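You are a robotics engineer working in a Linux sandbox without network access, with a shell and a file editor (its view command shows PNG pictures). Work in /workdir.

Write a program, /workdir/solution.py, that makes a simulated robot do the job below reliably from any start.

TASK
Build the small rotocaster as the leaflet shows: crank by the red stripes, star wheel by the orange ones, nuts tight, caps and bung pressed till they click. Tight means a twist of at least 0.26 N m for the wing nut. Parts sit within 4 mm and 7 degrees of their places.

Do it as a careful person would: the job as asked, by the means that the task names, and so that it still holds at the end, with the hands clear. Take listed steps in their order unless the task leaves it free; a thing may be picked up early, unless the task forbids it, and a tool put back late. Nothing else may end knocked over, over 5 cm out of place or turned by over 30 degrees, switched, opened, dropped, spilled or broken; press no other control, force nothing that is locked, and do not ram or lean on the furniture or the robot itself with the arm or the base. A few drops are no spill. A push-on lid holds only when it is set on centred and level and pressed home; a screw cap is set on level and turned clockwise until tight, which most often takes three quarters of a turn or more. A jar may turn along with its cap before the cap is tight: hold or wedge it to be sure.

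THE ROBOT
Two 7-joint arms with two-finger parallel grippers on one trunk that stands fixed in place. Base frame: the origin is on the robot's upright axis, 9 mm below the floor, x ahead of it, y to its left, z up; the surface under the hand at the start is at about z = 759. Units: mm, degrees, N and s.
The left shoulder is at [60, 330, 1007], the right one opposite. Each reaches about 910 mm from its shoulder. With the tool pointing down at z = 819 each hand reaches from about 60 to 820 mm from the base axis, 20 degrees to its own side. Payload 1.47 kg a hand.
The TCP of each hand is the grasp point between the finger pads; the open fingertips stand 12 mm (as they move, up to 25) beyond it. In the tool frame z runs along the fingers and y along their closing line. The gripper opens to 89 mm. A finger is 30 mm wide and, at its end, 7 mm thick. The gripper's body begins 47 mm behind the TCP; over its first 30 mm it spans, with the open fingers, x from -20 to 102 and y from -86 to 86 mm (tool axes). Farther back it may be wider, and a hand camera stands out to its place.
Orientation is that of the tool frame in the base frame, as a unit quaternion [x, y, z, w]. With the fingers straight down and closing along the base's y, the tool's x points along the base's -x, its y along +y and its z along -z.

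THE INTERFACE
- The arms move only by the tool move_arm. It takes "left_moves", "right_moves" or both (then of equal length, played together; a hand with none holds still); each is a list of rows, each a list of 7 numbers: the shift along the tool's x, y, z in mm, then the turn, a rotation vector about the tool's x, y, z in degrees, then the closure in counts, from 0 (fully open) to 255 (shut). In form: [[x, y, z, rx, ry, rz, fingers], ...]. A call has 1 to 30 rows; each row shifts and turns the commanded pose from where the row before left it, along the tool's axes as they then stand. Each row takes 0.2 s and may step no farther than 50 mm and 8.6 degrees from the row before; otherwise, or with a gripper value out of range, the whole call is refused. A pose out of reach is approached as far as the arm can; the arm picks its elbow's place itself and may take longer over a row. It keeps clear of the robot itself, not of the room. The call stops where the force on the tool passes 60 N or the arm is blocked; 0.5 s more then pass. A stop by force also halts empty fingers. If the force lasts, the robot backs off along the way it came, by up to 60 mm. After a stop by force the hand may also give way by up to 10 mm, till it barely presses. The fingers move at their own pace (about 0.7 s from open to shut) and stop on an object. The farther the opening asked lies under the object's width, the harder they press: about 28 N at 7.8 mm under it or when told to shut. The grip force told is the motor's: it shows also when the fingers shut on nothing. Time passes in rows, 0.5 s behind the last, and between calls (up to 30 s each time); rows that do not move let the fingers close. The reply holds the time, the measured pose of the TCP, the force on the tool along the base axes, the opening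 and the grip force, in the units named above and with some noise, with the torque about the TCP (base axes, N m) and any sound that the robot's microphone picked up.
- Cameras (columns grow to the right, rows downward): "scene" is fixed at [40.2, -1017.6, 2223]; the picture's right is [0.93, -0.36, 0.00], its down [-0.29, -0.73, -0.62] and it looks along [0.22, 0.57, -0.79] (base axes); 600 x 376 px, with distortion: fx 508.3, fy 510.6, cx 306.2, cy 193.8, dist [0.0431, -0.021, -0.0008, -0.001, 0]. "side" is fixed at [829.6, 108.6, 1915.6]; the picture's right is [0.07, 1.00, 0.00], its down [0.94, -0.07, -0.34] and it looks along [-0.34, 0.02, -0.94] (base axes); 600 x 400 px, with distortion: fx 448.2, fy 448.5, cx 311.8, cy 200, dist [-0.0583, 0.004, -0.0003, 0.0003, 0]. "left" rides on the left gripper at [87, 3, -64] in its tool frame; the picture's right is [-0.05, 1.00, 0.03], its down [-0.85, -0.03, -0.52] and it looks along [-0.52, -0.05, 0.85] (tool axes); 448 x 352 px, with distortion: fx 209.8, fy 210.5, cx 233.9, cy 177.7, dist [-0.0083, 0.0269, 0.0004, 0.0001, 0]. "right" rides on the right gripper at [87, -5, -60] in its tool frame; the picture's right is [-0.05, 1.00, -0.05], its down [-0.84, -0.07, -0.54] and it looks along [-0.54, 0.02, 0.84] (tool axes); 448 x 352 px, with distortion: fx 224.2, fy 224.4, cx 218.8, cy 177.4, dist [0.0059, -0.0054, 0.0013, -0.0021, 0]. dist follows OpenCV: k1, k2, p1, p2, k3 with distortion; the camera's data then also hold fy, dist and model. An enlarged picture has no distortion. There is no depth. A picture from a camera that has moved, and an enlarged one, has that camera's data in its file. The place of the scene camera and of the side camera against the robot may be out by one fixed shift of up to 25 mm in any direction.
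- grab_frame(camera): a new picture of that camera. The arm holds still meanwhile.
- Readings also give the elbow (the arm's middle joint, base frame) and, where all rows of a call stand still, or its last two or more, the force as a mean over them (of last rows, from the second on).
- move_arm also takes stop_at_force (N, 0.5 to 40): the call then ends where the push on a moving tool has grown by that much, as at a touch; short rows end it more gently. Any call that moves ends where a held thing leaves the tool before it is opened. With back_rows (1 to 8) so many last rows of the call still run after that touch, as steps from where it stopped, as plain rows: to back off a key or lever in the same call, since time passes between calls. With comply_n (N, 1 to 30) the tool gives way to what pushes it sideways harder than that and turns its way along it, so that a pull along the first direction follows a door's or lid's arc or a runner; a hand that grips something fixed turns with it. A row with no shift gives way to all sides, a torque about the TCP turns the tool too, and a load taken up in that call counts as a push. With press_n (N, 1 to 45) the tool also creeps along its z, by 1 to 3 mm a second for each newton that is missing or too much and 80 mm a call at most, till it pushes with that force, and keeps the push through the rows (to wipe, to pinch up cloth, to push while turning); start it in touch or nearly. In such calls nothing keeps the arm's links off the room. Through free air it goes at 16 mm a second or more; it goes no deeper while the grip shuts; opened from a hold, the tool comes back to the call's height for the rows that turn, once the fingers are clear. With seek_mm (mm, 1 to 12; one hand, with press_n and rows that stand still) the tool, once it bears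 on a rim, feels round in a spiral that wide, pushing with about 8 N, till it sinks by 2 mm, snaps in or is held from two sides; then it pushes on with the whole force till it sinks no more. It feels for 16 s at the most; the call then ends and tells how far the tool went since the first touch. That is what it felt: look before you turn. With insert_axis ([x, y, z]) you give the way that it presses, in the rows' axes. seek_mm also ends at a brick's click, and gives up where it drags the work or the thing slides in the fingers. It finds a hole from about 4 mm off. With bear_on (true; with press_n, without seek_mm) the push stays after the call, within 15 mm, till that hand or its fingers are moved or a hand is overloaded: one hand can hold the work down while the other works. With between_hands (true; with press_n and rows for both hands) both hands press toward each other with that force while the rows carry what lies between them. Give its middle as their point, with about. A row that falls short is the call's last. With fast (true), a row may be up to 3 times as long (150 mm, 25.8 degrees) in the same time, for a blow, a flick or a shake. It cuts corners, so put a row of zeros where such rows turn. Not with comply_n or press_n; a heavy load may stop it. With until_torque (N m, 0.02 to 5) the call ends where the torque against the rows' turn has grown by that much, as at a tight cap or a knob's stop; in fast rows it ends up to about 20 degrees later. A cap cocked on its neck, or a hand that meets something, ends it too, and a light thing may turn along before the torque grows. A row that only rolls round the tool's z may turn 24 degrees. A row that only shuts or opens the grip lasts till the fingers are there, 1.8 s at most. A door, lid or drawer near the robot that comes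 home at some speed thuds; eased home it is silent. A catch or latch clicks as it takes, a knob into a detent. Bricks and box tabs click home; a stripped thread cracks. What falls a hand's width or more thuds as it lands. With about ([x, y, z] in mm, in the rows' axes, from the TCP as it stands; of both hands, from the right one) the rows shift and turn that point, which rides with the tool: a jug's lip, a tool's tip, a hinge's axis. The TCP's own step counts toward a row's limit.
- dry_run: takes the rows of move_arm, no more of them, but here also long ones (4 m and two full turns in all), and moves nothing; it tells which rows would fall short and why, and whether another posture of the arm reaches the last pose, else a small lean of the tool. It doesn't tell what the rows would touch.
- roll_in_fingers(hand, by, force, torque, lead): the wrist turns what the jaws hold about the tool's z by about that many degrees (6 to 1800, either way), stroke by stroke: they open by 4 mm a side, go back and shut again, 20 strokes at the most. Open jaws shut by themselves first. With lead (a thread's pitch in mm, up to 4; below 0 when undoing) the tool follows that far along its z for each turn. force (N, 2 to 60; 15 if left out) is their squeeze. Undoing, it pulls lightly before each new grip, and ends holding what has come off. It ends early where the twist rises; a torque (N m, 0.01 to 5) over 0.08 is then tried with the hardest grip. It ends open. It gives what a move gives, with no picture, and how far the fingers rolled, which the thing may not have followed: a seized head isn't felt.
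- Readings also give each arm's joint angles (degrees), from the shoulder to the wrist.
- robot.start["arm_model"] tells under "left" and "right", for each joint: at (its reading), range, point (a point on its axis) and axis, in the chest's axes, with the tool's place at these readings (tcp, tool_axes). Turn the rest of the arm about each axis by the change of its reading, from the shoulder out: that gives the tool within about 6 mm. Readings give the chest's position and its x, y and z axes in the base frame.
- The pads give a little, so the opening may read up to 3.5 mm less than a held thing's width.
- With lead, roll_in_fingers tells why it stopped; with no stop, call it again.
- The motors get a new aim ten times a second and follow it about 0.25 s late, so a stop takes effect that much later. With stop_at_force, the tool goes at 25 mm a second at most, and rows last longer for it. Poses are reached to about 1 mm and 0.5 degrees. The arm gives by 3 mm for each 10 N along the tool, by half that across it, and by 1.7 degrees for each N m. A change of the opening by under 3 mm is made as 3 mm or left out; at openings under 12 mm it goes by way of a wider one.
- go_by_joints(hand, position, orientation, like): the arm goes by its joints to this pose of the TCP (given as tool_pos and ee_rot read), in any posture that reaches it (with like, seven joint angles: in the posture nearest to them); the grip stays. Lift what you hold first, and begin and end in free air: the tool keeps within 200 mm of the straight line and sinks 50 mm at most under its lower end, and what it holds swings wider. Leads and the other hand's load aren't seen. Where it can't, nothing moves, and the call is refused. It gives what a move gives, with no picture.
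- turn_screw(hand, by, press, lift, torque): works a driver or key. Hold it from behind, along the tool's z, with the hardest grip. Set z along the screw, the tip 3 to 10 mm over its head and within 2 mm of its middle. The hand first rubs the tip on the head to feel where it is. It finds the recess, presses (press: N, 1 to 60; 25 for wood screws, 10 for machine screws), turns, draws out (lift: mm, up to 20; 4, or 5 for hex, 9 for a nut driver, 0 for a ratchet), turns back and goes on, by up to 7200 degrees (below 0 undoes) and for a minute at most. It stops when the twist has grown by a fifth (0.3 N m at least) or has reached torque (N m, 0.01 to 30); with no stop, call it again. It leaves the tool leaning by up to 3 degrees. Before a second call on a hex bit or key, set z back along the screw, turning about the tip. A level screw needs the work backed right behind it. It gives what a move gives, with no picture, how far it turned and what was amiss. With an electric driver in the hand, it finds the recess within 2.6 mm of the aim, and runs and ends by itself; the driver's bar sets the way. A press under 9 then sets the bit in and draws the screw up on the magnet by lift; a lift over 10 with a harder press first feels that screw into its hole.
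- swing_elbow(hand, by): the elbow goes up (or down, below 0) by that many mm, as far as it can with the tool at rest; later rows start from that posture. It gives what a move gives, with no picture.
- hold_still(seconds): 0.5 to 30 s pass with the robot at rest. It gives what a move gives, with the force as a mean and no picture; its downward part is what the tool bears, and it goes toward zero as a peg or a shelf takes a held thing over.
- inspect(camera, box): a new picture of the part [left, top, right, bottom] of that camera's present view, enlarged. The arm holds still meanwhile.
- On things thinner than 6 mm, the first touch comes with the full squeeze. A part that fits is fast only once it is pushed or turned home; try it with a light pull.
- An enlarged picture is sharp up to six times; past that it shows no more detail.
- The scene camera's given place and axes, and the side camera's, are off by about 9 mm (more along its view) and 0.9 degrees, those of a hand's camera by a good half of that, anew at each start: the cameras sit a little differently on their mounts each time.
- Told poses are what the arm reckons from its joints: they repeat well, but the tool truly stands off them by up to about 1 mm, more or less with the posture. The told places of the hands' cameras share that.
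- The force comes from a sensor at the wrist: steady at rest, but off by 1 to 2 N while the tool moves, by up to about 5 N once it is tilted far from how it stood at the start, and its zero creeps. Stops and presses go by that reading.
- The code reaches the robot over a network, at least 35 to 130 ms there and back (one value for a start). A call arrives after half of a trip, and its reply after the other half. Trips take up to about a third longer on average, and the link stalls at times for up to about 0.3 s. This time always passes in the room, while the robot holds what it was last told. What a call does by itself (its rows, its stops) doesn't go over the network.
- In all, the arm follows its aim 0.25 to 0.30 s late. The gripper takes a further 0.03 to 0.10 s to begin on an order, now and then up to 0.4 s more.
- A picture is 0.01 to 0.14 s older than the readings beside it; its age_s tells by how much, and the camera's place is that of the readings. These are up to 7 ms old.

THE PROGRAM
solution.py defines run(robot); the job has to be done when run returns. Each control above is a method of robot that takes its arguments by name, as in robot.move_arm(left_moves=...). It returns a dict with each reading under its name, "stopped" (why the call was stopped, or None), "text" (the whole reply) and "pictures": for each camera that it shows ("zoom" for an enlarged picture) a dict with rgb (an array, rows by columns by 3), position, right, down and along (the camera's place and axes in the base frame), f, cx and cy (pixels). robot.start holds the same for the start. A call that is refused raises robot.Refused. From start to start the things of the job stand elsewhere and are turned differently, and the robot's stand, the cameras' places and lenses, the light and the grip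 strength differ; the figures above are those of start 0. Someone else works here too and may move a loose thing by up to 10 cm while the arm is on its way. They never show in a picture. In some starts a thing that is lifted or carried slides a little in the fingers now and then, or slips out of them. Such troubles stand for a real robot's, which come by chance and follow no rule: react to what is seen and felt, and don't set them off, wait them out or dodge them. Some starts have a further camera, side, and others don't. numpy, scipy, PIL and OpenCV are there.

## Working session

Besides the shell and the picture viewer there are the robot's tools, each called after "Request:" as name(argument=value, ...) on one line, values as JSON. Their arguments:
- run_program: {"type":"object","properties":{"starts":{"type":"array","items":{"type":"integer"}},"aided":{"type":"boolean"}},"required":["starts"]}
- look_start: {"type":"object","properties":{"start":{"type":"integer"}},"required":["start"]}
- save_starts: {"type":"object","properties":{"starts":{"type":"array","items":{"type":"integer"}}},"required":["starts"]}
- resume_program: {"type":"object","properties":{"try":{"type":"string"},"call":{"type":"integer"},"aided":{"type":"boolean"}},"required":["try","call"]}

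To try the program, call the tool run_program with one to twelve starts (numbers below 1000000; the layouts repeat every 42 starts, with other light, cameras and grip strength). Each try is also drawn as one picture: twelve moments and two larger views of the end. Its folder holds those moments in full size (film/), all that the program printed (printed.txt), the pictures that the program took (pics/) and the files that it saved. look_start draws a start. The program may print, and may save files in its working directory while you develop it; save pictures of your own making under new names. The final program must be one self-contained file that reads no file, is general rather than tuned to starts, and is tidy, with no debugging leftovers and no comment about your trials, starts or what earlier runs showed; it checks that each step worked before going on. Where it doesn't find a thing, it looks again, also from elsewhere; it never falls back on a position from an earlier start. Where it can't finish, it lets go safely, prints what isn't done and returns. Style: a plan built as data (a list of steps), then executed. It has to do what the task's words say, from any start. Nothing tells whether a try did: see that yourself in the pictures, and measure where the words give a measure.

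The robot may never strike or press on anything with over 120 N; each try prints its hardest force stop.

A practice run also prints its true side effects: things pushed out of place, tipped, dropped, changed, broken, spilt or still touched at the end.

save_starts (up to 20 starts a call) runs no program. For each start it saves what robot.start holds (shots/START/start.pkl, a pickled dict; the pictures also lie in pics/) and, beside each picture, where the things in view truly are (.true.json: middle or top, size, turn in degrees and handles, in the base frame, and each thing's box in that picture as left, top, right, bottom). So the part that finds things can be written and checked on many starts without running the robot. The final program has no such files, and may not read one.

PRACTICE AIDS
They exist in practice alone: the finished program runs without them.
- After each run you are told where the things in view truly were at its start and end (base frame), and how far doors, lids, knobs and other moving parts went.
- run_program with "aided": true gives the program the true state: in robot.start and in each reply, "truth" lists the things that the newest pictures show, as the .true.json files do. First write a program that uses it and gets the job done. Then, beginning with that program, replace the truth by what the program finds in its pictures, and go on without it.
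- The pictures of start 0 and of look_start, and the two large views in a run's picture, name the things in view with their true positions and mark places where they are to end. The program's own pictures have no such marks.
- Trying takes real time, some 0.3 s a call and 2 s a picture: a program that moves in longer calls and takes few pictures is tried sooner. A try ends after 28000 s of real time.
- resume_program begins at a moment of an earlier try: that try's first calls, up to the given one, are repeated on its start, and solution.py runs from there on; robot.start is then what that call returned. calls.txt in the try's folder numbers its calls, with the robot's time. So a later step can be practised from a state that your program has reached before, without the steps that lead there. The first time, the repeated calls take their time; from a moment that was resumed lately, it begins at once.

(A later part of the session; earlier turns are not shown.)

```bash
cd /workdir && cat src/d_arm.py src/e_bench.py
```

```text
# ---------------------------------------------------------------------------
# An arm with its gripper and camera
# ---------------------------------------------------------------------------

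FULL_GAP = 88.8
GIVE = np.array([0.15, 0.15, 0.3])  # mm for each newton along the tool's axes
DOWN = np.diag([1.0, -1.0, -1.0])


class Trouble(Exception):
    """Something didn't work out; the step is looked at afresh."""


def tool_axes(yaw, lean=(0, 0, 0)):
    """Fingers down with the camera toward `yaw`, then leaning by a rotation vector."""
    return turn(lean) @ turn(Z * yaw) @ DOWN


def yaw_and_lean(T):
    lean = unit(np.cross(-Z, T[:3, 2])) * angle(-Z, T[:3, 2])
    return heading(turn(-lean) @ T[:3, 0]), lean


def tip_reach(gap):
    """How far the fingertips stand beyond the TCP; the fingers swing on links."""
    return np.sqrt(55 ** 2 - ((gap - 18) / 2) ** 2) - 29.9


@functools.lru_cache(maxsize=None)
def hand_boxes(gap):
    """The hand as (low corner, high corner) boxes in the tool frame; the first four are the fingers."""
    tip, half = tip_reach(gap), gap / 2
    finger = np.array([[(-16, half, tip - 42), (16, half + 7, tip)],
                       [(-8.5, half, tip - 46), (8.5, half + 13.5, tip - 8)],
                       [(-14, half + 1, tip - 75), (14, half + 26, tip - 41)],
                       [(-14, half + 1, tip - 85), (14, half + 38, tip - 49)],
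                       [(-8, half + 1, tip - 95), (8, min(half + 51, 86), tip - 57)]])
    other = (finger * [1, -1, 1])
    fingers = np.stack([finger, np.sort(other, axis=1)], 1).reshape(-1, 2, 3)
    body = [[(-24, -52, -80), (24, 52, -47)], [(-40, -52, -160), (40, 52, -80)],
            [(-60, -17, -127), (-30, 17, -76)], [(70, -22, -108), (112, 22, -64)],
            [(35, -8, -130), (80, 8, -88)], [(-46, -46, -290), (46, 46, -160)]]
    return np.vstack([fingers, body])


def box_corners(boxes):
    picks = np.array(list(itertools.product((0, 1), repeat=3)))
    return boxes[:, picks, [0, 1, 2]].reshape(-1, 3)


def box_distance(boxes, points):
    """The least distance between any of the boxes and any of the points."""
    if not len(points):
        return np.inf
    apart = np.maximum(np.maximum(boxes[:, None, 0] - points, points - boxes[:, None, 1]), 0)
    return np.sqrt(np.einsum("bpj,bpj->bp", apart, apart).min())


class Arm:
    def __init__(self, robot, side):
        self.robot, self.side, self.reading = robot, side, robot.start
        self.outward = 1 if side == "left" else -1
        model = robot.start["arm_model"][side]
        chest = pose(robot.start["chest position"], np.array(robot.start["chest axes"]).T)
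        self.zero, self.limits = np.array(model["at"]), np.array(model["range"])
        self.pivots, self.axes = carry(chest, model["point"]), unit(model["axis"]) @ chest[:3, :3].T
        self.zero_tool = chest @ pose(model["tcp"], np.array(model["tool_axes"]).T)
        self.shoulder = self.pivots[0]
        self.lens = View(robot.start["pictures"][side], self.tool)
        self.told_mount = self.mount = self.lens.mount
        self.aim, self.doubt, self.closure = self.tool, 1.0, 0
        self.parking = pose((260, self.outward * 620, 1120), tool_axes(self.outward * 57))
        self.load, self.hold, self.held_gap = None, None, 0.0
        self.idle_force, self.heard = np.zeros(3), ""

    @property
    def tool(self):
        return pose(self.read("tool_pos"), Rotation.from_quat(self.read("ee_rot")).as_matrix())

    @property
    def gap(self):
        return float(self.read("finger_gap"))

    @property
    def force(self):
        return self.read("contact_force") - self.idle_force

    def read(self, name):
        return np.array(self.reading[f"{self.side}_{name}"], float)

    # Kinematics

    def chain(self, joints):
        """The tool's pose and each joint's pivot and axis at these joint angles."""
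        R, p, pivots, axes = np.eye(3), np.zeros(3), [], []
        for pivot, axis, by in zip(self.pivots, self.axes, joints - self.zero):
            pivots.append(R @ pivot + p)
            axes.append(R @ axis)
            R = R @ turn(axis * by)
            p = pivots[-1] - R @ pivot
        return pose(p, R) @ self.zero_tool, np.array(pivots), np.array(axes)

    def solve(self, T, joints):
        """Joint angles near the given ones that put the tool at T, or None."""
        weights = np.array([1, 1, 1, 4, 4, 4])
        for _ in range(30):
            tool, pivots, axes = self.chain(joints)
            error = twist_between(tool, T) * weights
            if np.abs(error).max() < 0.5:
                return joints
            J = np.c_[np.radians(np.cross(axes, tool[:3, 3] - pivots)), axes].T * weights[:, None]
            step = J.T @ np.linalg.solve(J @ J.T + 0.02 * np.eye(6), error)
            joints = joints + step / max(1, np.abs(step).max() / 20)
        return None

    def bearing(self, T):
        return heading(T[:3, 3] - self.shoulder)

    def posture(self, T):
        """The elbow-up joint angles for a tool pose, or None if it is out of easy reach."""
        wrist = T[:3, 3] - 247 * T[:3, 2] - self.shoulder
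        if np.linalg.norm(wrist) > 720:
            return None
        bearing = heading(wrist)
        roll = wrap(yaw_and_lean(T)[0] - bearing)
        joints = self.solve(T, np.array([-self.outward * bearing, 10, 0, 105, 0, 65, self.outward * roll]))
        if joints is None:
            return None
        joints[6] = wrap(joints[6])
        return joints if self.slack(joints) > 0 else None

    def slack(self, joints):
        """How many degrees the joints keep from their ends, the elbow from being stretched."""
        ends = np.minimum(joints - self.limits[:, 0], self.limits[:, 1] - joints)
        return min(ends.min() - 4, ends[6] - 12, joints[3] - 40, 140 - joints[5])

    def strained(self):
        """Whether the joints have wandered far from where they belong."""
        easy = self.posture(self.aim)
        return easy is not None and (np.linalg.norm(self.chain(easy)[1][3] - self.read("elbow")) > 70
                                     or np.abs(easy - self.read("joint angles")).max() > 60)

    def within_reach(self, T):
        """T, drawn toward the shoulder or pushed off it as far as the wrist needs."""
        wrist = T[:3, 3] - 247 * T[:3, 2] - self.shoulder
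        out, farthest = np.hypot(*wrist[:2]), np.sqrt(max(655 ** 2 - wrist[2] ** 2, 250 ** 2))
        if not 210 < out < farthest and self.posture(T) is None:
            return shifted(T, unit(wrist * [1, 1, 0]) * (np.clip(out, 210, farthest) - out))
        return T

    def between(self, A, B):
        """Poses on the way from A to B, rolling the way round that the wrist can."""
        (yaw_a, lean_a), (yaw_b, lean_b) = yaw_and_lean(A), yaw_and_lean(B)
        joints = self.posture(B)
        rolls = [self.outward * self.read("joint angles")[6], 0 if joints is None else self.outward * joints[6]]
        yaw_a, yaw_b = [self.bearing(T) + roll + wrap(yaw - self.bearing(T) - roll)
                        for T, yaw, roll in zip((A, B), (yaw_a, yaw_b), rolls)]
        turning = np.hypot(yaw_b - yaw_a, np.linalg.norm(lean_b - lean_a))
        share = np.linspace(0, 1, int(max(np.linalg.norm(B[:3, 3] - A[:3, 3]) / 35, turning / 7.5)) + 2)
        return [pose(A[:3, 3] + k * (B[:3, 3] - A[:3, 3]),
                     tool_axes(yaw_a + k * (yaw_b - yaw_a), lean_a + k * (lean_b - lean_a))) for k in share]

    # Moving

    def rows(self, path, stride):
        """Rows of move_arm that lead from the commanded pose through the poses of the path."""
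        rows, here = [], self.aim
        for T in path:
            shift, by = T[:3, 3] - here[:3, 3], rotvec(inverse(here) @ T)
            n = int(np.ceil(max(np.linalg.norm(shift) / stride, np.linalg.norm(by) / 8.4) - 1e-6))
            rows += [[*shift / n @ here[:3, :3] @ turn(by * i / n), *by / n] for i in range(n)]
            here = T
        return rows

    def set_gap(self, gap):
        """The opening that the fingers take from the next move on."""
        self.closure = int(np.clip(round(255 * (1 - gap / FULL_GAP)), 0, 255))

    def call(self, control, **arguments):
        try:
            return getattr(self.robot, control)(**arguments)
        except self.robot.Refused as refusal:
            raise Trouble(f"the {self.side} arm refused: {refusal}") from refusal

    def send(self, rows, **options):
        """Runs the rows; returns why they were stopped, if they were."""
        rows = [[float(v) for v in row] + [self.closure] for row in rows]
        self.reading = self.call("move_arm", **{self.side + "_moves": rows}, **options)
        self.heard += self.reading.get("heard", "")
        if self.load and self.gap < 0.6 * self.held_gap:
            thing, self.load, self.aim, self.doubt = self.load, None, self.tool, 9.0
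            thing.pose, thing.astray = self.tool @ self.hold, True
            raise Trouble(f"the {thing.name} has slipped out of the fingers")
        return self.reading["stopped"]

    def move(self, *path, stride=45, **options):
        """Goes through free air; True unless something stopped it."""
        rows = self.rows(path, stride) + [[0] * 6]
        self.doubt += (0.003 * np.linalg.norm(path[-1][:3, 3] - self.aim[:3, 3])) ** 2 + 1e-3
        self.aim = path[-1]
        if any(self.send(rows[i:i + 30], **options) for i in range(0, len(rows), 30)):
            self.aim, self.doubt = self.tool, 1.0
            return False
        miss = twist_between(self.aim, self.tool)
        arrived = np.abs(miss).max() < 2.5 or self.doubt > 5
        gain = self.doubt / (self.doubt + 0.12) if arrived else 1.0
        self.aim = nudged(self.aim, miss * np.repeat([gain, max(gain, 0.5)], 3))
        self.doubt = 0.12 * gain
        return arrived

    def settle(self, T, point, way):
        """Goes to T, and tries again while this point of the tool ends off the line along `way`."""
        for _ in range(4):
            self.move(T)
            miss = carry(T, point) - carry(self.tool, point)
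            if np.linalg.norm(np.cross(miss, way)) < 0.35:
                return
            T = shifted(T, -0.4 * way)

    def tare(self):
        self.idle_force = self.read("contact_force")

    def advance(self, way, distance, force, stride=4.0):
        """Goes straight on till it is pushed back with this force; True if it was."""
        n = int(np.clip(distance / stride, 1, 29)) + 1
        touched = self.send([[*way @ self.aim[:3, :3] * distance / n, 0, 0, 0]] * n, stop_at_force=force)
        gone = (self.tool - self.aim)[:3, 3] @ way if touched else distance
        self.aim = shifted(self.aim, way * gone)
        return bool(touched)

    def press(self, way, force, rows=((0,) * 6,) * 5, **options):
        """Pushes along `way` with this force, and stays so; returns why it was stopped, if it was."""
        stopped = self.send(rows, press_n=force, insert_axis=(way @ self.aim[:3, :3]).tolist(), **options)
        give = self.force @ self.tool[:3, :3] * GIVE
        self.aim, self.doubt = self.tool if stopped else self.tool @ pose(-give), 9.0
        return stopped

    def ease(self):
        """Stops pushing."""
        self.move(self.tool, stride=3)

    def grip(self, gap):
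        self.set_gap(gap)
        self.send([[0] * 6] * 2)

    def rejoin(self, T):
        """Goes to T by the joints, ending elbow-up."""
        if self.posture(T) is None:
            raise Trouble(f"a pose is out of the {self.side} arm's reach")
        self.reading = self.call(
            "go_by_joints", hand=self.side, position=T[:3, 3].tolist(), like=self.posture(T).tolist(),
            orientation=Rotation.from_matrix(T[:3, :3]).as_quat().tolist())
        self.aim, self.doubt = self.tool, 1.0

    # Looking

    def fingers(self, gap=None):
        """The fingers as a shape, a little enlarged, to tell what they hide."""
        boxes = hand_boxes(self.gap if gap is None else gap)[:6] + [[-1.2], [1.2]]
        return Screen([box(*extents.T) for extents in boxes])

    def picture(self, window=None):
        """A picture from the hand: all of it, or the window (left, top, right, bottom) enlarged."""
        if window is None:
            picture = self.call("grab_frame", camera=self.side)["pictures"][self.side]
        else:
            window = [int(round(v)) for v in window]
            picture = self.call("inspect", camera=self.side, box=window)["pictures"]["zoom"]
        view = View(picture, camera_pose(picture) @ inverse(self.told_mount), self.mount)
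        view.arm, view.screens = self, [(self.fingers(), view.carrier)]
        return view

    def look(self, points, margin=1.25):
        """An enlarged picture that takes in these points."""
        size = self.lens.size
        pixels = np.clip(self.lens.project(points, self.tool @ self.mount), 0, size)
        half = size * np.clip((np.ptp(pixels, axis=0) * margin / size).max(), 1 / 6, 0.995) / 2
        middle = np.clip((pixels.min(0) + pixels.max(0)) / 2, half, size - half)
        return self.picture([*middle - half, *middle + half])

    def with_camera_at(self, eye, R):
        return pose(eye - R @ self.mount[:3, 3], R)
# ---------------------------------------------------------------------------
# The bench: what stands on it, and how to get about without touching it
# ---------------------------------------------------------------------------

CELL, CORNER, CELLS = 5, np.array([-100, -1000]), (280, 400)
USUAL_TABLE = 750
SLIDE = 30  # how far a load may slide down in the fingers unnoticed


def cells(points):
    return tuple(np.clip((points[:, :2] - CORNER) / CELL + 0.5, 0, np.array(CELLS) - 1).astype(int).T)


def cell_points(z):
    return np.dstack([*(np.indices(CELLS) * CELL + CORNER[:, None, None]), np.full(CELLS, z)])


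@functools.lru_cache(maxsize=None)
def hand_points(gap):
    """Points at most 45 mm apart throughout the hand."""
    return np.vstack([list(itertools.product(*[np.linspace(a, b, int((b - a) / 45) + 2) for a, b in extents.T]))
                      for extents in hand_boxes(gap)])


class Thing:
    def __init__(self, name, shape, T):
        self.name, self.shape, self.pose = name, shape, T
        self.astray = False  # it has left its pose, and must be searched for
        self.host, self.place = None, None  # what it is built onto, and where it belongs within that

    @property
    def middle(self):
        return carry(self.pose, self.shape.middle)

    @property
    def corners(self):
        return carry(self.pose, self.shape.vertices)


def footprint(thing, margin=0):
    """The cells under a thing's corners, as pixels of a map."""
    return np.array(cells(thing.corners + margin * unit((thing.corners - thing.middle) * [1, 1, 0]))[::-1]).T


class Obstacles:
    """The table, the robot's trunk and some things, as they stand at one moment."""

    def __init__(self, things, table):
        self.things, self.table = things, table
        self.points = np.vstack([np.zeros((1, 3))] + [carry(thing.pose, thing.shape.skin) for thing in things])

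    def heights(self):
        heights = np.full(CELLS, self.table + (0 if self.things else 200), np.float32)
        heights[cell_points(0)[..., 0] < 110] = 1080
        np.maximum.at(heights, cells(self.points), self.points[:, 2])
        return cv2.dilate(heights, cv2.getStructuringElement(cv2.MORPH_ELLIPSE, (13, 13)))

    def clearance(self, T, gap):
        """How far the hand at T keeps from everything, up to 12 mm."""
        boxes = hand_boxes(gap)
        corners = carry(T, box_corners(boxes))
        room = min(corners[:, 2].min() - self.table, 12)
        if room > 0:
            near = ((self.points > corners.min(0) - room) & (self.points < corners.max(0) + room)).all(1)
            room = min(room, box_distance(boxes, carry(inverse(T), self.points[near])))
        for thing in self.things:
            near = np.linalg.norm(corners - thing.middle, axis=1) < thing.shape.radius + room
            if room > 0 and near.any():
                room = min(room, thing.shape.outside(carry(inverse(thing.pose), corners[near])))
        return room

    def rise(self, T, points):
        """How far the tool must rise from T for these points of its frame to pass over everything."""
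        points = carry(T, points)
        return max((self.heights[cells(points)] - points[:, 2]).max() + 22, 0)


class Bench:
    def __init__(self, robot):
        self.arms = [Arm(robot, side) for side in ("left", "right")]
        self.things, self.placed, self.active, self.doubted = [], {}, None, False
        self.table, self.scale, self.shapes, self.bare = USUAL_TABLE, 1.0, {}, np.zeros(CELLS, np.float32)

    def shape(self, name):
        if (name, self.scale) not in self.shapes:
            self.shapes[name, self.scale] = Shape(LEAFLET) if name == "leaflet" else Shape(SOLIDS[name], self.scale)
        return self.shapes[name, self.scale]

    def sized(self, T):
        """A pose within the nominal kit, for the kit at hand."""
        return pose(T[:3, 3] * self.scale, T[:3, :3])

    def add(self, name, T):
        self.things.append(Thing(name, self.shape(name), T))
        return self.things[-1]

    def named(self, name):
        return [thing for thing in self.present() if thing.name == name]

    def present(self, *left_out):
        return [thing for thing in self.things if thing not in left_out and not thing.astray]

    def screens(self, *left_out):
        return [(thing.shape, thing.pose) for thing in self.present(*left_out)]

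    def obstacles(self, *left_out):
        return Obstacles(self.present(*left_out), self.table)

    def shift(self, thing, T):
        """Notes that a thing, with all that is built on it, is at T."""
        for rider in self.things:
            if rider.host is thing:
                self.shift(rider, T @ inverse(thing.pose) @ rider.pose)
        thing.pose = pose(T[:3, 3], turn(rotvec(T)))

    def bulk(self, arm, slide=0):
        """Points throughout the hand and its load, in the tool frame."""
        points = [hand_points(0), hand_points(int(max(arm.gap, FULL_GAP * (1 - arm.closure / 255))))]
        if arm.load:
            load = carry(arm.hold, arm.load.shape.skin[::3])
            points += [load, load + Z * slide, load - arm.aim[2, :3] * slide]
        return np.vstack(points)

    def over(self, arm, T, least, slide=0):
        """T, raised by at least so much, and till the hand and its load are above everything."""
        return arm.within_reach(shifted(T, Z * max(self.obstacles(arm.load).rise(T, self.bulk(arm, slide)), least)))

    def route(self, arm, T):
        """Poses that lead up from where the hand is, over everything on the way, and down to T."""
        obstacles, points = self.obstacles(arm.load), self.bulk(arm, SLIDE)
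        path = arm.between(arm.aim, T)
        levels = np.array([P[2, 3] + obstacles.rise(P, points) for P in path])
        levels = np.minimum(np.maximum.accumulate(levels), np.maximum.accumulate(levels[::-1])[::-1])
        path = [arm.within_reach(shifted(P, Z * (level - P[2, 3]))) for P, level in zip(path, levels)]
        clear = shifted(arm.aim, Z * obstacles.rise(arm.aim, self.bulk(arm)))
        return [clear, *[shifted(P, Z * obstacles.rise(P, points)) for P in path], T]

    def straighten(self, arm, T):
        """Goes by the joints to T, or as far above it as the swing needs; False if there is no room."""
        obstacles, points = self.obstacles(arm.load), self.bulk(arm, SLIDE)
        for up in (0 * Z, 25 * Z, 60 * Z, 120 * Z):
            now, easy = arm.solve(shifted(arm.aim, up), arm.read("joint angles")), arm.posture(shifted(T, up))
            if now is not None and easy is not None and all(
                    obstacles.rise(arm.chain(joints)[0], points) < 10 for joints in np.linspace(now, easy, 12)):
                if up.any():
                    arm.move(shifted(arm.aim, up))
                arm.rejoin(shifted(T, up))
                return True
        return False

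    def travel(self, arm, T):
        """Takes the hand to T, a pose with free air above it, once the other arm is out of the way."""
        if self.active not in (None, arm):
            self.park(self.active)
        self.active, path = arm, self.route(arm, T)
        if not arm.move(*path[:-1]) or arm.strained():
            self.straighten(arm, path[-2])
        if np.linalg.norm((arm.aim - path[-2])[:2, 3]) > 15:
            raise Trouble(f"the {arm.side} arm was held up on its way")
        if np.abs(twist_between(arm.aim, T)).max() > 1.5 and not arm.move(T):
            raise Trouble(f"the {arm.side} hand can't get down to its place")

    def park(self, arm):
        self.travel(arm, arm.parking)
        self.active = None
```

```bash
cd /workdir && cat src/h_handling.py src/hh_finishing.py src/i_plan.py
```

```text
# ---------------------------------------------------------------------------
# Taking, carrying and putting in
# ---------------------------------------------------------------------------

SEEN = 0.5
# Where a part is tried, one after the other: mm along the line of sight and across it.
PECKS = [(0, 0), (0, 0), (1, 0), (-1, 0), (0, 0.9), (0, -0.9), (2, 0), (-2, 0), (1, 1), (-1, -1), (1, -1), (-1, 1)]


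def sight(bench, arm, thing, spread, slack):
    """Fits a thing to a fresh close picture; returns its pose and how well the picture bears that out."""
    view = arm.look(np.vstack([thing.corners + offset for offset in slack * np.array([X, -X, Y, -Y])]), 1.1)
    screens = bench.screens(thing)
    T = fit(thing.shape, thing.pose, [view], spread, screens, slack)
    return T, support(thing.shape, T, [view], screens)


def fit_in_hand(bench, arm, view):
    """Finds how the load sits between the pads; it may have slid down or swung in them."""
    thing, tool, screens = arm.load, view.carrier, bench.screens(arm.load)
    pads, hidden = tool @ pose(Z * (tip_reach(arm.gap) - 6)), blind(view, [])
    within = inverse(pads) @ tool @ arm.hold

    def trial(slide, swing, spread, slack):
        T = nudged(pads, [0, 0, -slide, *tool[:3, 1] * swing]) @ within
        T = fit(thing.shape, T, [view], spread, screens, slack, tool[:3, :3], pads[:3, 3])
        moved, borne = (T @ inverse(within) - pads)[:3, 3], support(thing.shape, T, [view], screens)
        oddness = 0.03 * max(moved[2], 0) + 0.02 * np.log1p(np.linalg.norm(moved)) + 0.004 * slack
        return borne * explained(view, thing.shape, T, hidden) ** 0.5 - oddness, borne, T

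    trials = [trial(0, 0, [0.8, 0.5, 0.4, 0.2, 0.5, 0.2], 2), trial(1, 0, [1, 0.5, 2, 0.3, 4, 0.3], 6)]
    for slide, swing in itertools.product(range(0, 45, 5), (0, -12, 12, -25, 25)):
        if max(score for score, _, _ in trials) < (0.85 if slide < 10 and not swing else 0.7):
            trials.append(trial(slide, swing, [1.5 + slide / 8, 0.5, 2.5, 0.5, 5, 0.5], 7))
    _, borne, T = max(trials, key=lambda entry: entry[0])
    if borne < SEEN:
        raise Trouble(f"the {thing.name} can't be made out in the hand")
    thing.pose, arm.hold = T, inverse(tool) @ T


def check_hold(bench, arm):
    corners = carry(arm.tool @ arm.hold, arm.load.shape.vertices)
    fit_in_hand(bench, arm, arm.look(np.vstack([corners, corners - 15 * Z]), 1.3))


def opening(bench, thing, T, width):
    """The widest useful gap with which the hand has room on its way down to T."""
    obstacles = bench.obstacles(thing)
    gaps = [min(width + extra, FULL_GAP) for extra in (20, 14, 9, 6)]
    return max(gaps, key=lambda gap: min((gap - width) / 2, *(
        obstacles.clearance(shifted(T, Z * up), gap) + 0.01 * gap for up in (0, 15, 35))))


def withdraw(bench, arm):
    arm.move(shifted(arm.aim, Z * 20), stride=8)
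    arm.move(shifted(arm.aim, Z * 20), bench.over(arm, arm.aim, 35))


def take(bench, thing, transfer):
    """Picks a thing up; False if it turns out to lie so that the transfer must be planned anew."""
    arm, grasp = transfer.arm, transfer.start @ inverse(transfer.hold)
    arm.set_gap(transfer.width + 30)
    bench.travel(arm, bench.over(arm, grasp, 50))
    T, score = sight(bench, arm, thing, on_table(4), 7)
    if score < SEEN:
        thing.astray = True
        raise Trouble(f"the {thing.name} isn't where it was")
    moved = np.abs(carry(T, thing.shape.vertices) - thing.corners).max()
    grasp, thing.pose = T @ inverse(thing.pose) @ grasp, T
    if moved > 6 or bench.obstacles(thing).clearance(grasp, min(transfer.width + 6, FULL_GAP)) < 0.3:
        return False
    arm.set_gap(opening(bench, thing, grasp, transfer.width))
    fingertips = carry(grasp, box_corners(hand_boxes(transfer.width)[:2]))[:, 2].min()
    arm.settle(shifted(grasp, Z * (thing.corners[:, 2].max() + 8 - fingertips)), Z * 20, -Z)
    if arm.advance(-Z, arm.aim[2, 3] - grasp[2, 3], 5, 3):
        if arm.tool[2, 3] - grasp[2, 3] > 2.5:
            raise Trouble(f"the fingers met something on their way round the {thing.name}")
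        arm.move(shifted(arm.aim, Z * (1 + tip_reach(transfer.width) - tip_reach(arm.gap))))
    arm.grip(0)
    if not max(transfer.width - 4.5, 1.5) < arm.gap < transfer.width + 2:
        arm.grip(opening(bench, thing, arm.tool, max(arm.gap, transfer.width)))
        raise Trouble(f"the fingers missed the {thing.name}")
    arm.hold = shifted(transfer.hold, carry(inverse(arm.tool), grasp[:3, 3]) * [1, 0, 1])
    arm.load, arm.held_gap = thing, arm.gap
    arm.move(shifted(arm.aim, Z * 30), stride=10)
    return True


def let_go(bench, arm):
    thing, arm.load = arm.load, None
    thing.pose = arm.tool @ arm.hold
    arm.grip(opening(bench, thing, arm.tool, arm.gap + 1))
    withdraw(bench, arm)


def set_down(bench, arm, T):
    """Sets the load down on the table, in the pose T or below it."""
    thing = arm.load
    bench.travel(arm, bench.over(arm, T @ inverse(arm.hold), 25, SLIDE))
    with contextlib.suppress(Trouble):
        check_hold(bench, arm)
    poised = shifted(T @ inverse(arm.hold), Z * 6)
    arm.move(bench.over(arm, poised, 15))
    arm.advance(-Z, arm.aim[2, 3] - poised[2, 3], 3)
    arm.advance(-Z, HOP + 12, 2.5, 1.2)
    let_go(bench, arm)
    thing.pose = shifted(T, (thing.pose - T)[:3, 3] * [1, 1, 0])
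    thing.pose[2, 3] += bench.table - thing.corners[:, 2].min()


def put_aside(bench, arm):
    """Sets the load down at a free spot, however it sits in the hand."""
    thing, kind, seat = arm.load, KINDS[arm.load.name], inverse(arm.hold)
    planner, spots = Planner(bench, thing), free_spots(bench, thing)
    for hop, up in itertools.product((HOP, 3 * HOP), kind.ups + kind.odd_ups):
        poses = [shifted(U, Z * hop) for T in lying(thing, spots, up) for U in alike(thing, T)]
        cost, T = planner.best_end(arm, np.reshape(poses, (-1, 4, 4)), seat, seat, arm.gap, 0 * Z, MOST_COST)
        if cost < np.inf:
            return set_down(bench, arm, T)
    raise Trouble(f"there is no room to set the {thing.name} down")


def way_back(bench, step):
    """From its place, the level stretch that a part comes in by."""
    return bench.placed[step.host].pose[:3, :3] @ step.way * [-1, -1, 0] * (step.depth + 8) * (step.way[2] == 0)


def fetch(bench, step):
    """Gets the step's part into a hand, gripped so that it can be put in; returns that transfer."""
    for _ in range(8):
        goal, route, thing = bench.placed[step.host].pose @ bench.sized(step.at), [], None
        planners = [Planner(bench, part) for part in bench.named(step.part) if not part.host]
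        for legs, good_enough in ((1, 0), (2, 30), (3, 1000)):
            for planner in planners if route_cost(route) > good_enough else ():
                better = planner.route([goal], way_back(bench, step), legs, route_cost(route))
                route, thing = (better, planner.thing) if better else (route, thing)
        if not route:
            for planner in planners:
                planner.thing.astray = True
            raise Trouble(f"no {step.part} lies so that it can be taken")
        if take(bench, thing, route[0]):
            if len(route) == 1:
                return route[0]
            set_down(bench, route[0].arm, route[0].goal)
    raise Trouble(f"no good grip on the {step.part} was found")


def host_in(bench, view, host, place):
    """The host's pose as the view shows it, truest near this place within it."""
    tilt = np.clip(12 / host.shape.radius, 0.05, 0.3)
    return fit(host.shape, host.pose, [view], [1, 1, 0.5, tilt, tilt, 0.3], bench.screens(host), 3,
               pivot=(host.pose @ place)[:3, 3])


def line_up(bench, arm, step, place):
    """Looks at the load and its host together; returns the tool pose that puts the one in its place."""
    host, skin = bench.placed[step.host], arm.load.shape.skin
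    ahead = carry(place, skin) @ step.way
    leading = skin[ahead > ahead.max() - 28]
    mouth = shifted(place, -step.way * step.depth)
    view = arm.look(np.vstack([carry(arm.tool @ arm.hold, leading), carry(host.pose @ mouth, leading)]), 1.6)
    fit_in_hand(bench, arm, view)
    return host_in(bench, view, host, place) @ place @ inverse(arm.hold)


def feel_in(arm, home, way, force):
    """Eases the load along `way` toward the tool pose `home`; returns how far short of that it ends."""
    def short():
        return (home - arm.tool)[:3, 3] @ way

    arm.tare()
    for _ in range(8):
        arm.advance(way, short() + 3, 3, 1.5)
        before = short()
        if before > -2.5 or way[2] > -0.5:
            arm.press(way, force)
        sideways = arm.force - way * (arm.force @ way)
        if before - short() < 0.6 or short() < 0.5:
            break
        arm.move(shifted(arm.tool, sideways * 0.05), stride=3)
    return short()


def insert(bench, step, transfer):
    """Brings the load into its place, and keeps hold of it."""
    arm, host, thing = transfer.arm, bench.placed[step.host], transfer.arm.load
    place, depth, finish = inverse(host.pose) @ transfer.goal, step.depth * bench.scale, FINISHES[step.finish]

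    def poised():
        return host.pose @ shifted(place, -step.way * (depth + 5)) @ inverse(arm.hold)

    bench.travel(arm, bench.over(arm, poised(), 25, SLIDE))
    check_hold(bench, arm)
    T, score = sight(bench, arm, host, on_table(3, 1), 8)
    if score < 0.8 * SEEN:
        bench.doubted = True
        raise Trouble(f"the {host.name} isn't where it was")
    bench.shift(host, T)
    way, home = host.pose[:3, :3] @ step.way, host.pose @ place @ inverse(arm.hold)
    if arm.posture(poised()) is None or bench.obstacles(thing).clearance(shifted(home, Z), arm.gap) < 0.1:
        raise Trouble(f"the {thing.name} has shifted too far in the fingers")
    arm.move(bench.over(arm, poised(), 15))
    arm.move(shifted(poised(), Z * (arm.aim - poised())[2, 3]))
    if arm.advance(-Z, (arm.aim - poised())[2, 3], 4):
        raise Trouble(f"the {thing.name} met something on its way down")
    arm.heard = ""
    for along, across in PECKS:
        home = line_up(bench, arm, step, place)
        aside = unit(np.cross(way, thing.middle - (arm.tool @ arm.mount)[:3, 3]))
        home = shifted(home, along * np.cross(aside, way) + across * aside)
        arm.settle(shifted(home, -way * (depth + 3)), arm.hold[:3, 3], way)
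        short = feel_in(arm, home, way, finish.nudge)
        arm.ease()
        if short < finish.proud:
            miss = twist_between(line_up(bench, arm, step, place) @ arm.hold, thing.pose)
            if -miss[:3] @ way < finish.proud + 1 and np.linalg.norm(miss[3:]) < 6:
                thing.host, thing.place, bench.placed[step.label] = host, place, thing
                return
        arm.move(shifted(arm.aim, -way * (depth + 5 - min(short, depth))), stride=4)
    raise Trouble(f"the {thing.name} won't go in")
# ---------------------------------------------------------------------------
# Making parts fast, and checking them
# ---------------------------------------------------------------------------

TIGHT = 0.26


def check(bench, step):
    """Looks from where the hand is whether the part sits in its place; returns how far short of it it is."""
    thing, host = bench.placed[step.label], bench.placed[step.host]
    view = bench.active.look(thing.corners, 1.8)
    screens = bench.screens(thing)
    T = fit(thing.shape, thing.pose, [view], np.repeat([1.5, min(80 / thing.shape.radius, 2)], 3), screens, 5)
    thing.pose = T
    miss = twist_between(host_in(bench, view, host, thing.place) @ thing.place, T)
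    if support(thing.shape, T, [view], screens) < SEEN or np.linalg.norm(miss[:3]) > 4 or np.linalg.norm(miss[3:]) > 5:
        seen = examine(bench, thing) > CREDIBLE
        miss = min((twist_between(host.pose @ thing.place, U) for U in alike(thing, thing.pose)), key=np.linalg.norm)
        if not seen or np.linalg.norm(miss[:3]) > 5 or np.linalg.norm(miss[3:]) > 6.5:
            thing.host, thing.astray = None, not seen
            del bench.placed[step.label]
            raise Trouble(f"the {thing.name} doesn't sit in its place")
    thing.pose = nudged(host.pose @ thing.place, miss * [1, 1, 0, 0, 0, 1])
    return -miss[:3] @ host.pose[:3, :3] @ step.way


def release(bench, step):
    if bench.active.load:
        let_go(bench, bench.active)
        check(bench, step)


def press_home(bench, step):
    """Presses on the part with the shut fingers till it clicks."""
    clicked = "snap" in bench.active.heard
    release(bench, step)
    thing = bench.placed[step.label]
    top, poses = carry(thing.pose, Z * thing.shape.vertices[:, 2].max()), []
    for yaw, lean, axis in itertools.product(range(0, 360, 90), (0, -10, 10, -20, 20), (X, Y)):
        R = tool_axes(heading(thing.pose[:3, 0]) + yaw) @ turn(axis * lean)
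        tip = [*-np.sign(R[2, :2].round(2)) * (14, 6), tip_reach(0)]
        poses.append(pose(top - R @ tip, R))
    arm, T = easiest(bench, poses, 0, thing)
    arm.set_gap(0)
    bench.travel(arm, bench.over(arm, T, 20))
    arm.grip(0)
    arm.settle(shifted(T, Z * 7), Z * 20, -Z)
    arm.tare()
    arm.heard = ""
    arm.advance(-Z, 11, 4, 1.5)
    for force in (15, 25, 35, 45, 45):
        arm.press(-Z, force)
        if clicked or "snap" in arm.heard:
            break
    arm.ease()
    arm.move(shifted(arm.aim, Z * 10), stride=5)
    arm.set_gap(60)
    withdraw(bench, arm)
    if check(bench, step) > 1.2 and not (clicked or "snap" in arm.heard):
        raise Trouble(f"the {thing.name} didn't click")


def push_home(bench, step):
    """Lets the frames spring back before it lets go of a part on an axle."""
    arm = bench.active
    if arm.load:
        arm.press(bench.placed[step.host].pose[:3, :3] @ step.way, 1.5, [[0] * 6] * 10)
        arm.ease()
    release(bench, step)


def screw_down(bench, step):
    release(bench, step)


# How a part is made fast, how hard it is nudged into its place before, and how proud of that it may stand then.
Finish = collections.namedtuple("Finish", "action nudge proud")
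FINISHES = {"set": Finish(release, 7, 2), "click": Finish(press_home, 6, 3.8),
            "push": Finish(push_home, 7, 2.5), "screw": Finish(screw_down, 4, 11)}
# ---------------------------------------------------------------------------
# The build, in the leaflet's order
# ---------------------------------------------------------------------------

# A part goes to the pose `at` within its host. It goes in along `way` (in the host's axes), and first
# meets the host `depth` mm short of its place. `finish` tells how it is made fast.
Step = collections.namedtuple("Step", "label part host at depth finish way", defaults=("set", -Z))
ACROSS = turn(Z * 90)
PLAN = [
    Step("peg", "peg", "board", pose((22, 0, 7)), 14),
    Step("orange-side rest", "rest", "board", pose((0, -68.1, 9)), 12),
    Step("plain-side rest", "rest", "board", pose((0, 68.1, 9)), 12),
    Step("red-side upright", "upright", "board", pose((130.1, 0, 9), ACROSS), 34),
    Step("plain-side upright", "upright", "board", pose((-130.1, 0, 9), ACROSS), 34),
    Step("outer frame", "outer frame", "board", pose((0, 0, 127.8)), 12),
    Step("inner frame", "inner frame", "outer frame", pose(), 12),
    Step("red-side blue cap", "blue cap", "red-side upright", pose((0, 0, 134.5)), 7.5, "click"),
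    Step("plain-side blue cap", "blue cap", "plain-side upright", pose((0, 0, 134.5)), 7.5, "click"),
    Step("orange-side black cap", "black cap", "outer frame", pose((0, -78.1, 14.8)), 8, "click"),
    Step("plain-side black cap", "black cap", "outer frame", pose((0, 78.1, 14.8)), 8, "click"),
    Step("crank", "crank", "outer frame", pose((143, 0, 18)), 18, "push", -X),
    Step("star wheel", "star wheel", "inner frame", pose((0, -98, 18)), 18, "push", Y),
    Step("lower mould", "lower mould", "inner frame", pose((0, 0, 6)), 8),
    Step("upper mould", "upper mould", "lower mould", pose((0, 0, 21.8)), 6),
    Step("batten", "batten", "inner frame", pose((0, 0, 49.6)), 19),
    Step("first wing nut", "wing nut", "inner frame", pose((50.2, 0, 59.6)), 9, "screw"),
    Step("second wing nut", "wing nut", "inner frame", pose((-50.2, 0, 59.6)), 9, "screw"),
    Step("bung", "bung", "upper mould", pose((0, 0, 21.8)), 16, "click"),
]
ATTEMPTS = 7


def recover(bench):
    """After trouble, brings the working hand into free air, empty."""
    arm = bench.active
    if arm:
        withdraw(bench, arm)
        if arm.load:
            put_aside(bench, arm)


def catch_up(bench, step):
    """Finds again whatever is no longer where it was."""
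    if bench.doubted:
        find_build(bench)
        bench.doubted = False
    for thing in [thing for thing in bench.things if thing.astray]:
        bench.things.remove(thing)
        search(bench, thing.name, near=thing.middle)
    if step.label not in bench.placed and all(part.host for part in bench.named(step.part)):
        search(bench, step.part)


def carry_out(bench, step):
    """Does one step, trying afresh after trouble; True if it is done."""
    for attempt in range(ATTEMPTS):
        try:
            if attempt:
                recover(bench)
            catch_up(bench, step)
            if step.label not in bench.placed:
                insert(bench, step, fetch(bench, step))
            FINISHES[step.finish].action(bench, step)
            return True
        except Trouble as trouble:
            print(f"{step.label}: {trouble}")
    return False


def run(robot):
    bench, undone = Bench(robot), list(PLAN)
    try:
        survey(bench)
        while undone and carry_out(bench, undone[0]):
            del undone[0]
        recover(bench)
        bench.park(bench.active)
    except Trouble as trouble:
        print(trouble)
    print("Not done: " + ", ".join(step.label for step in undone) if undone else "The rotocaster is built.")
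```

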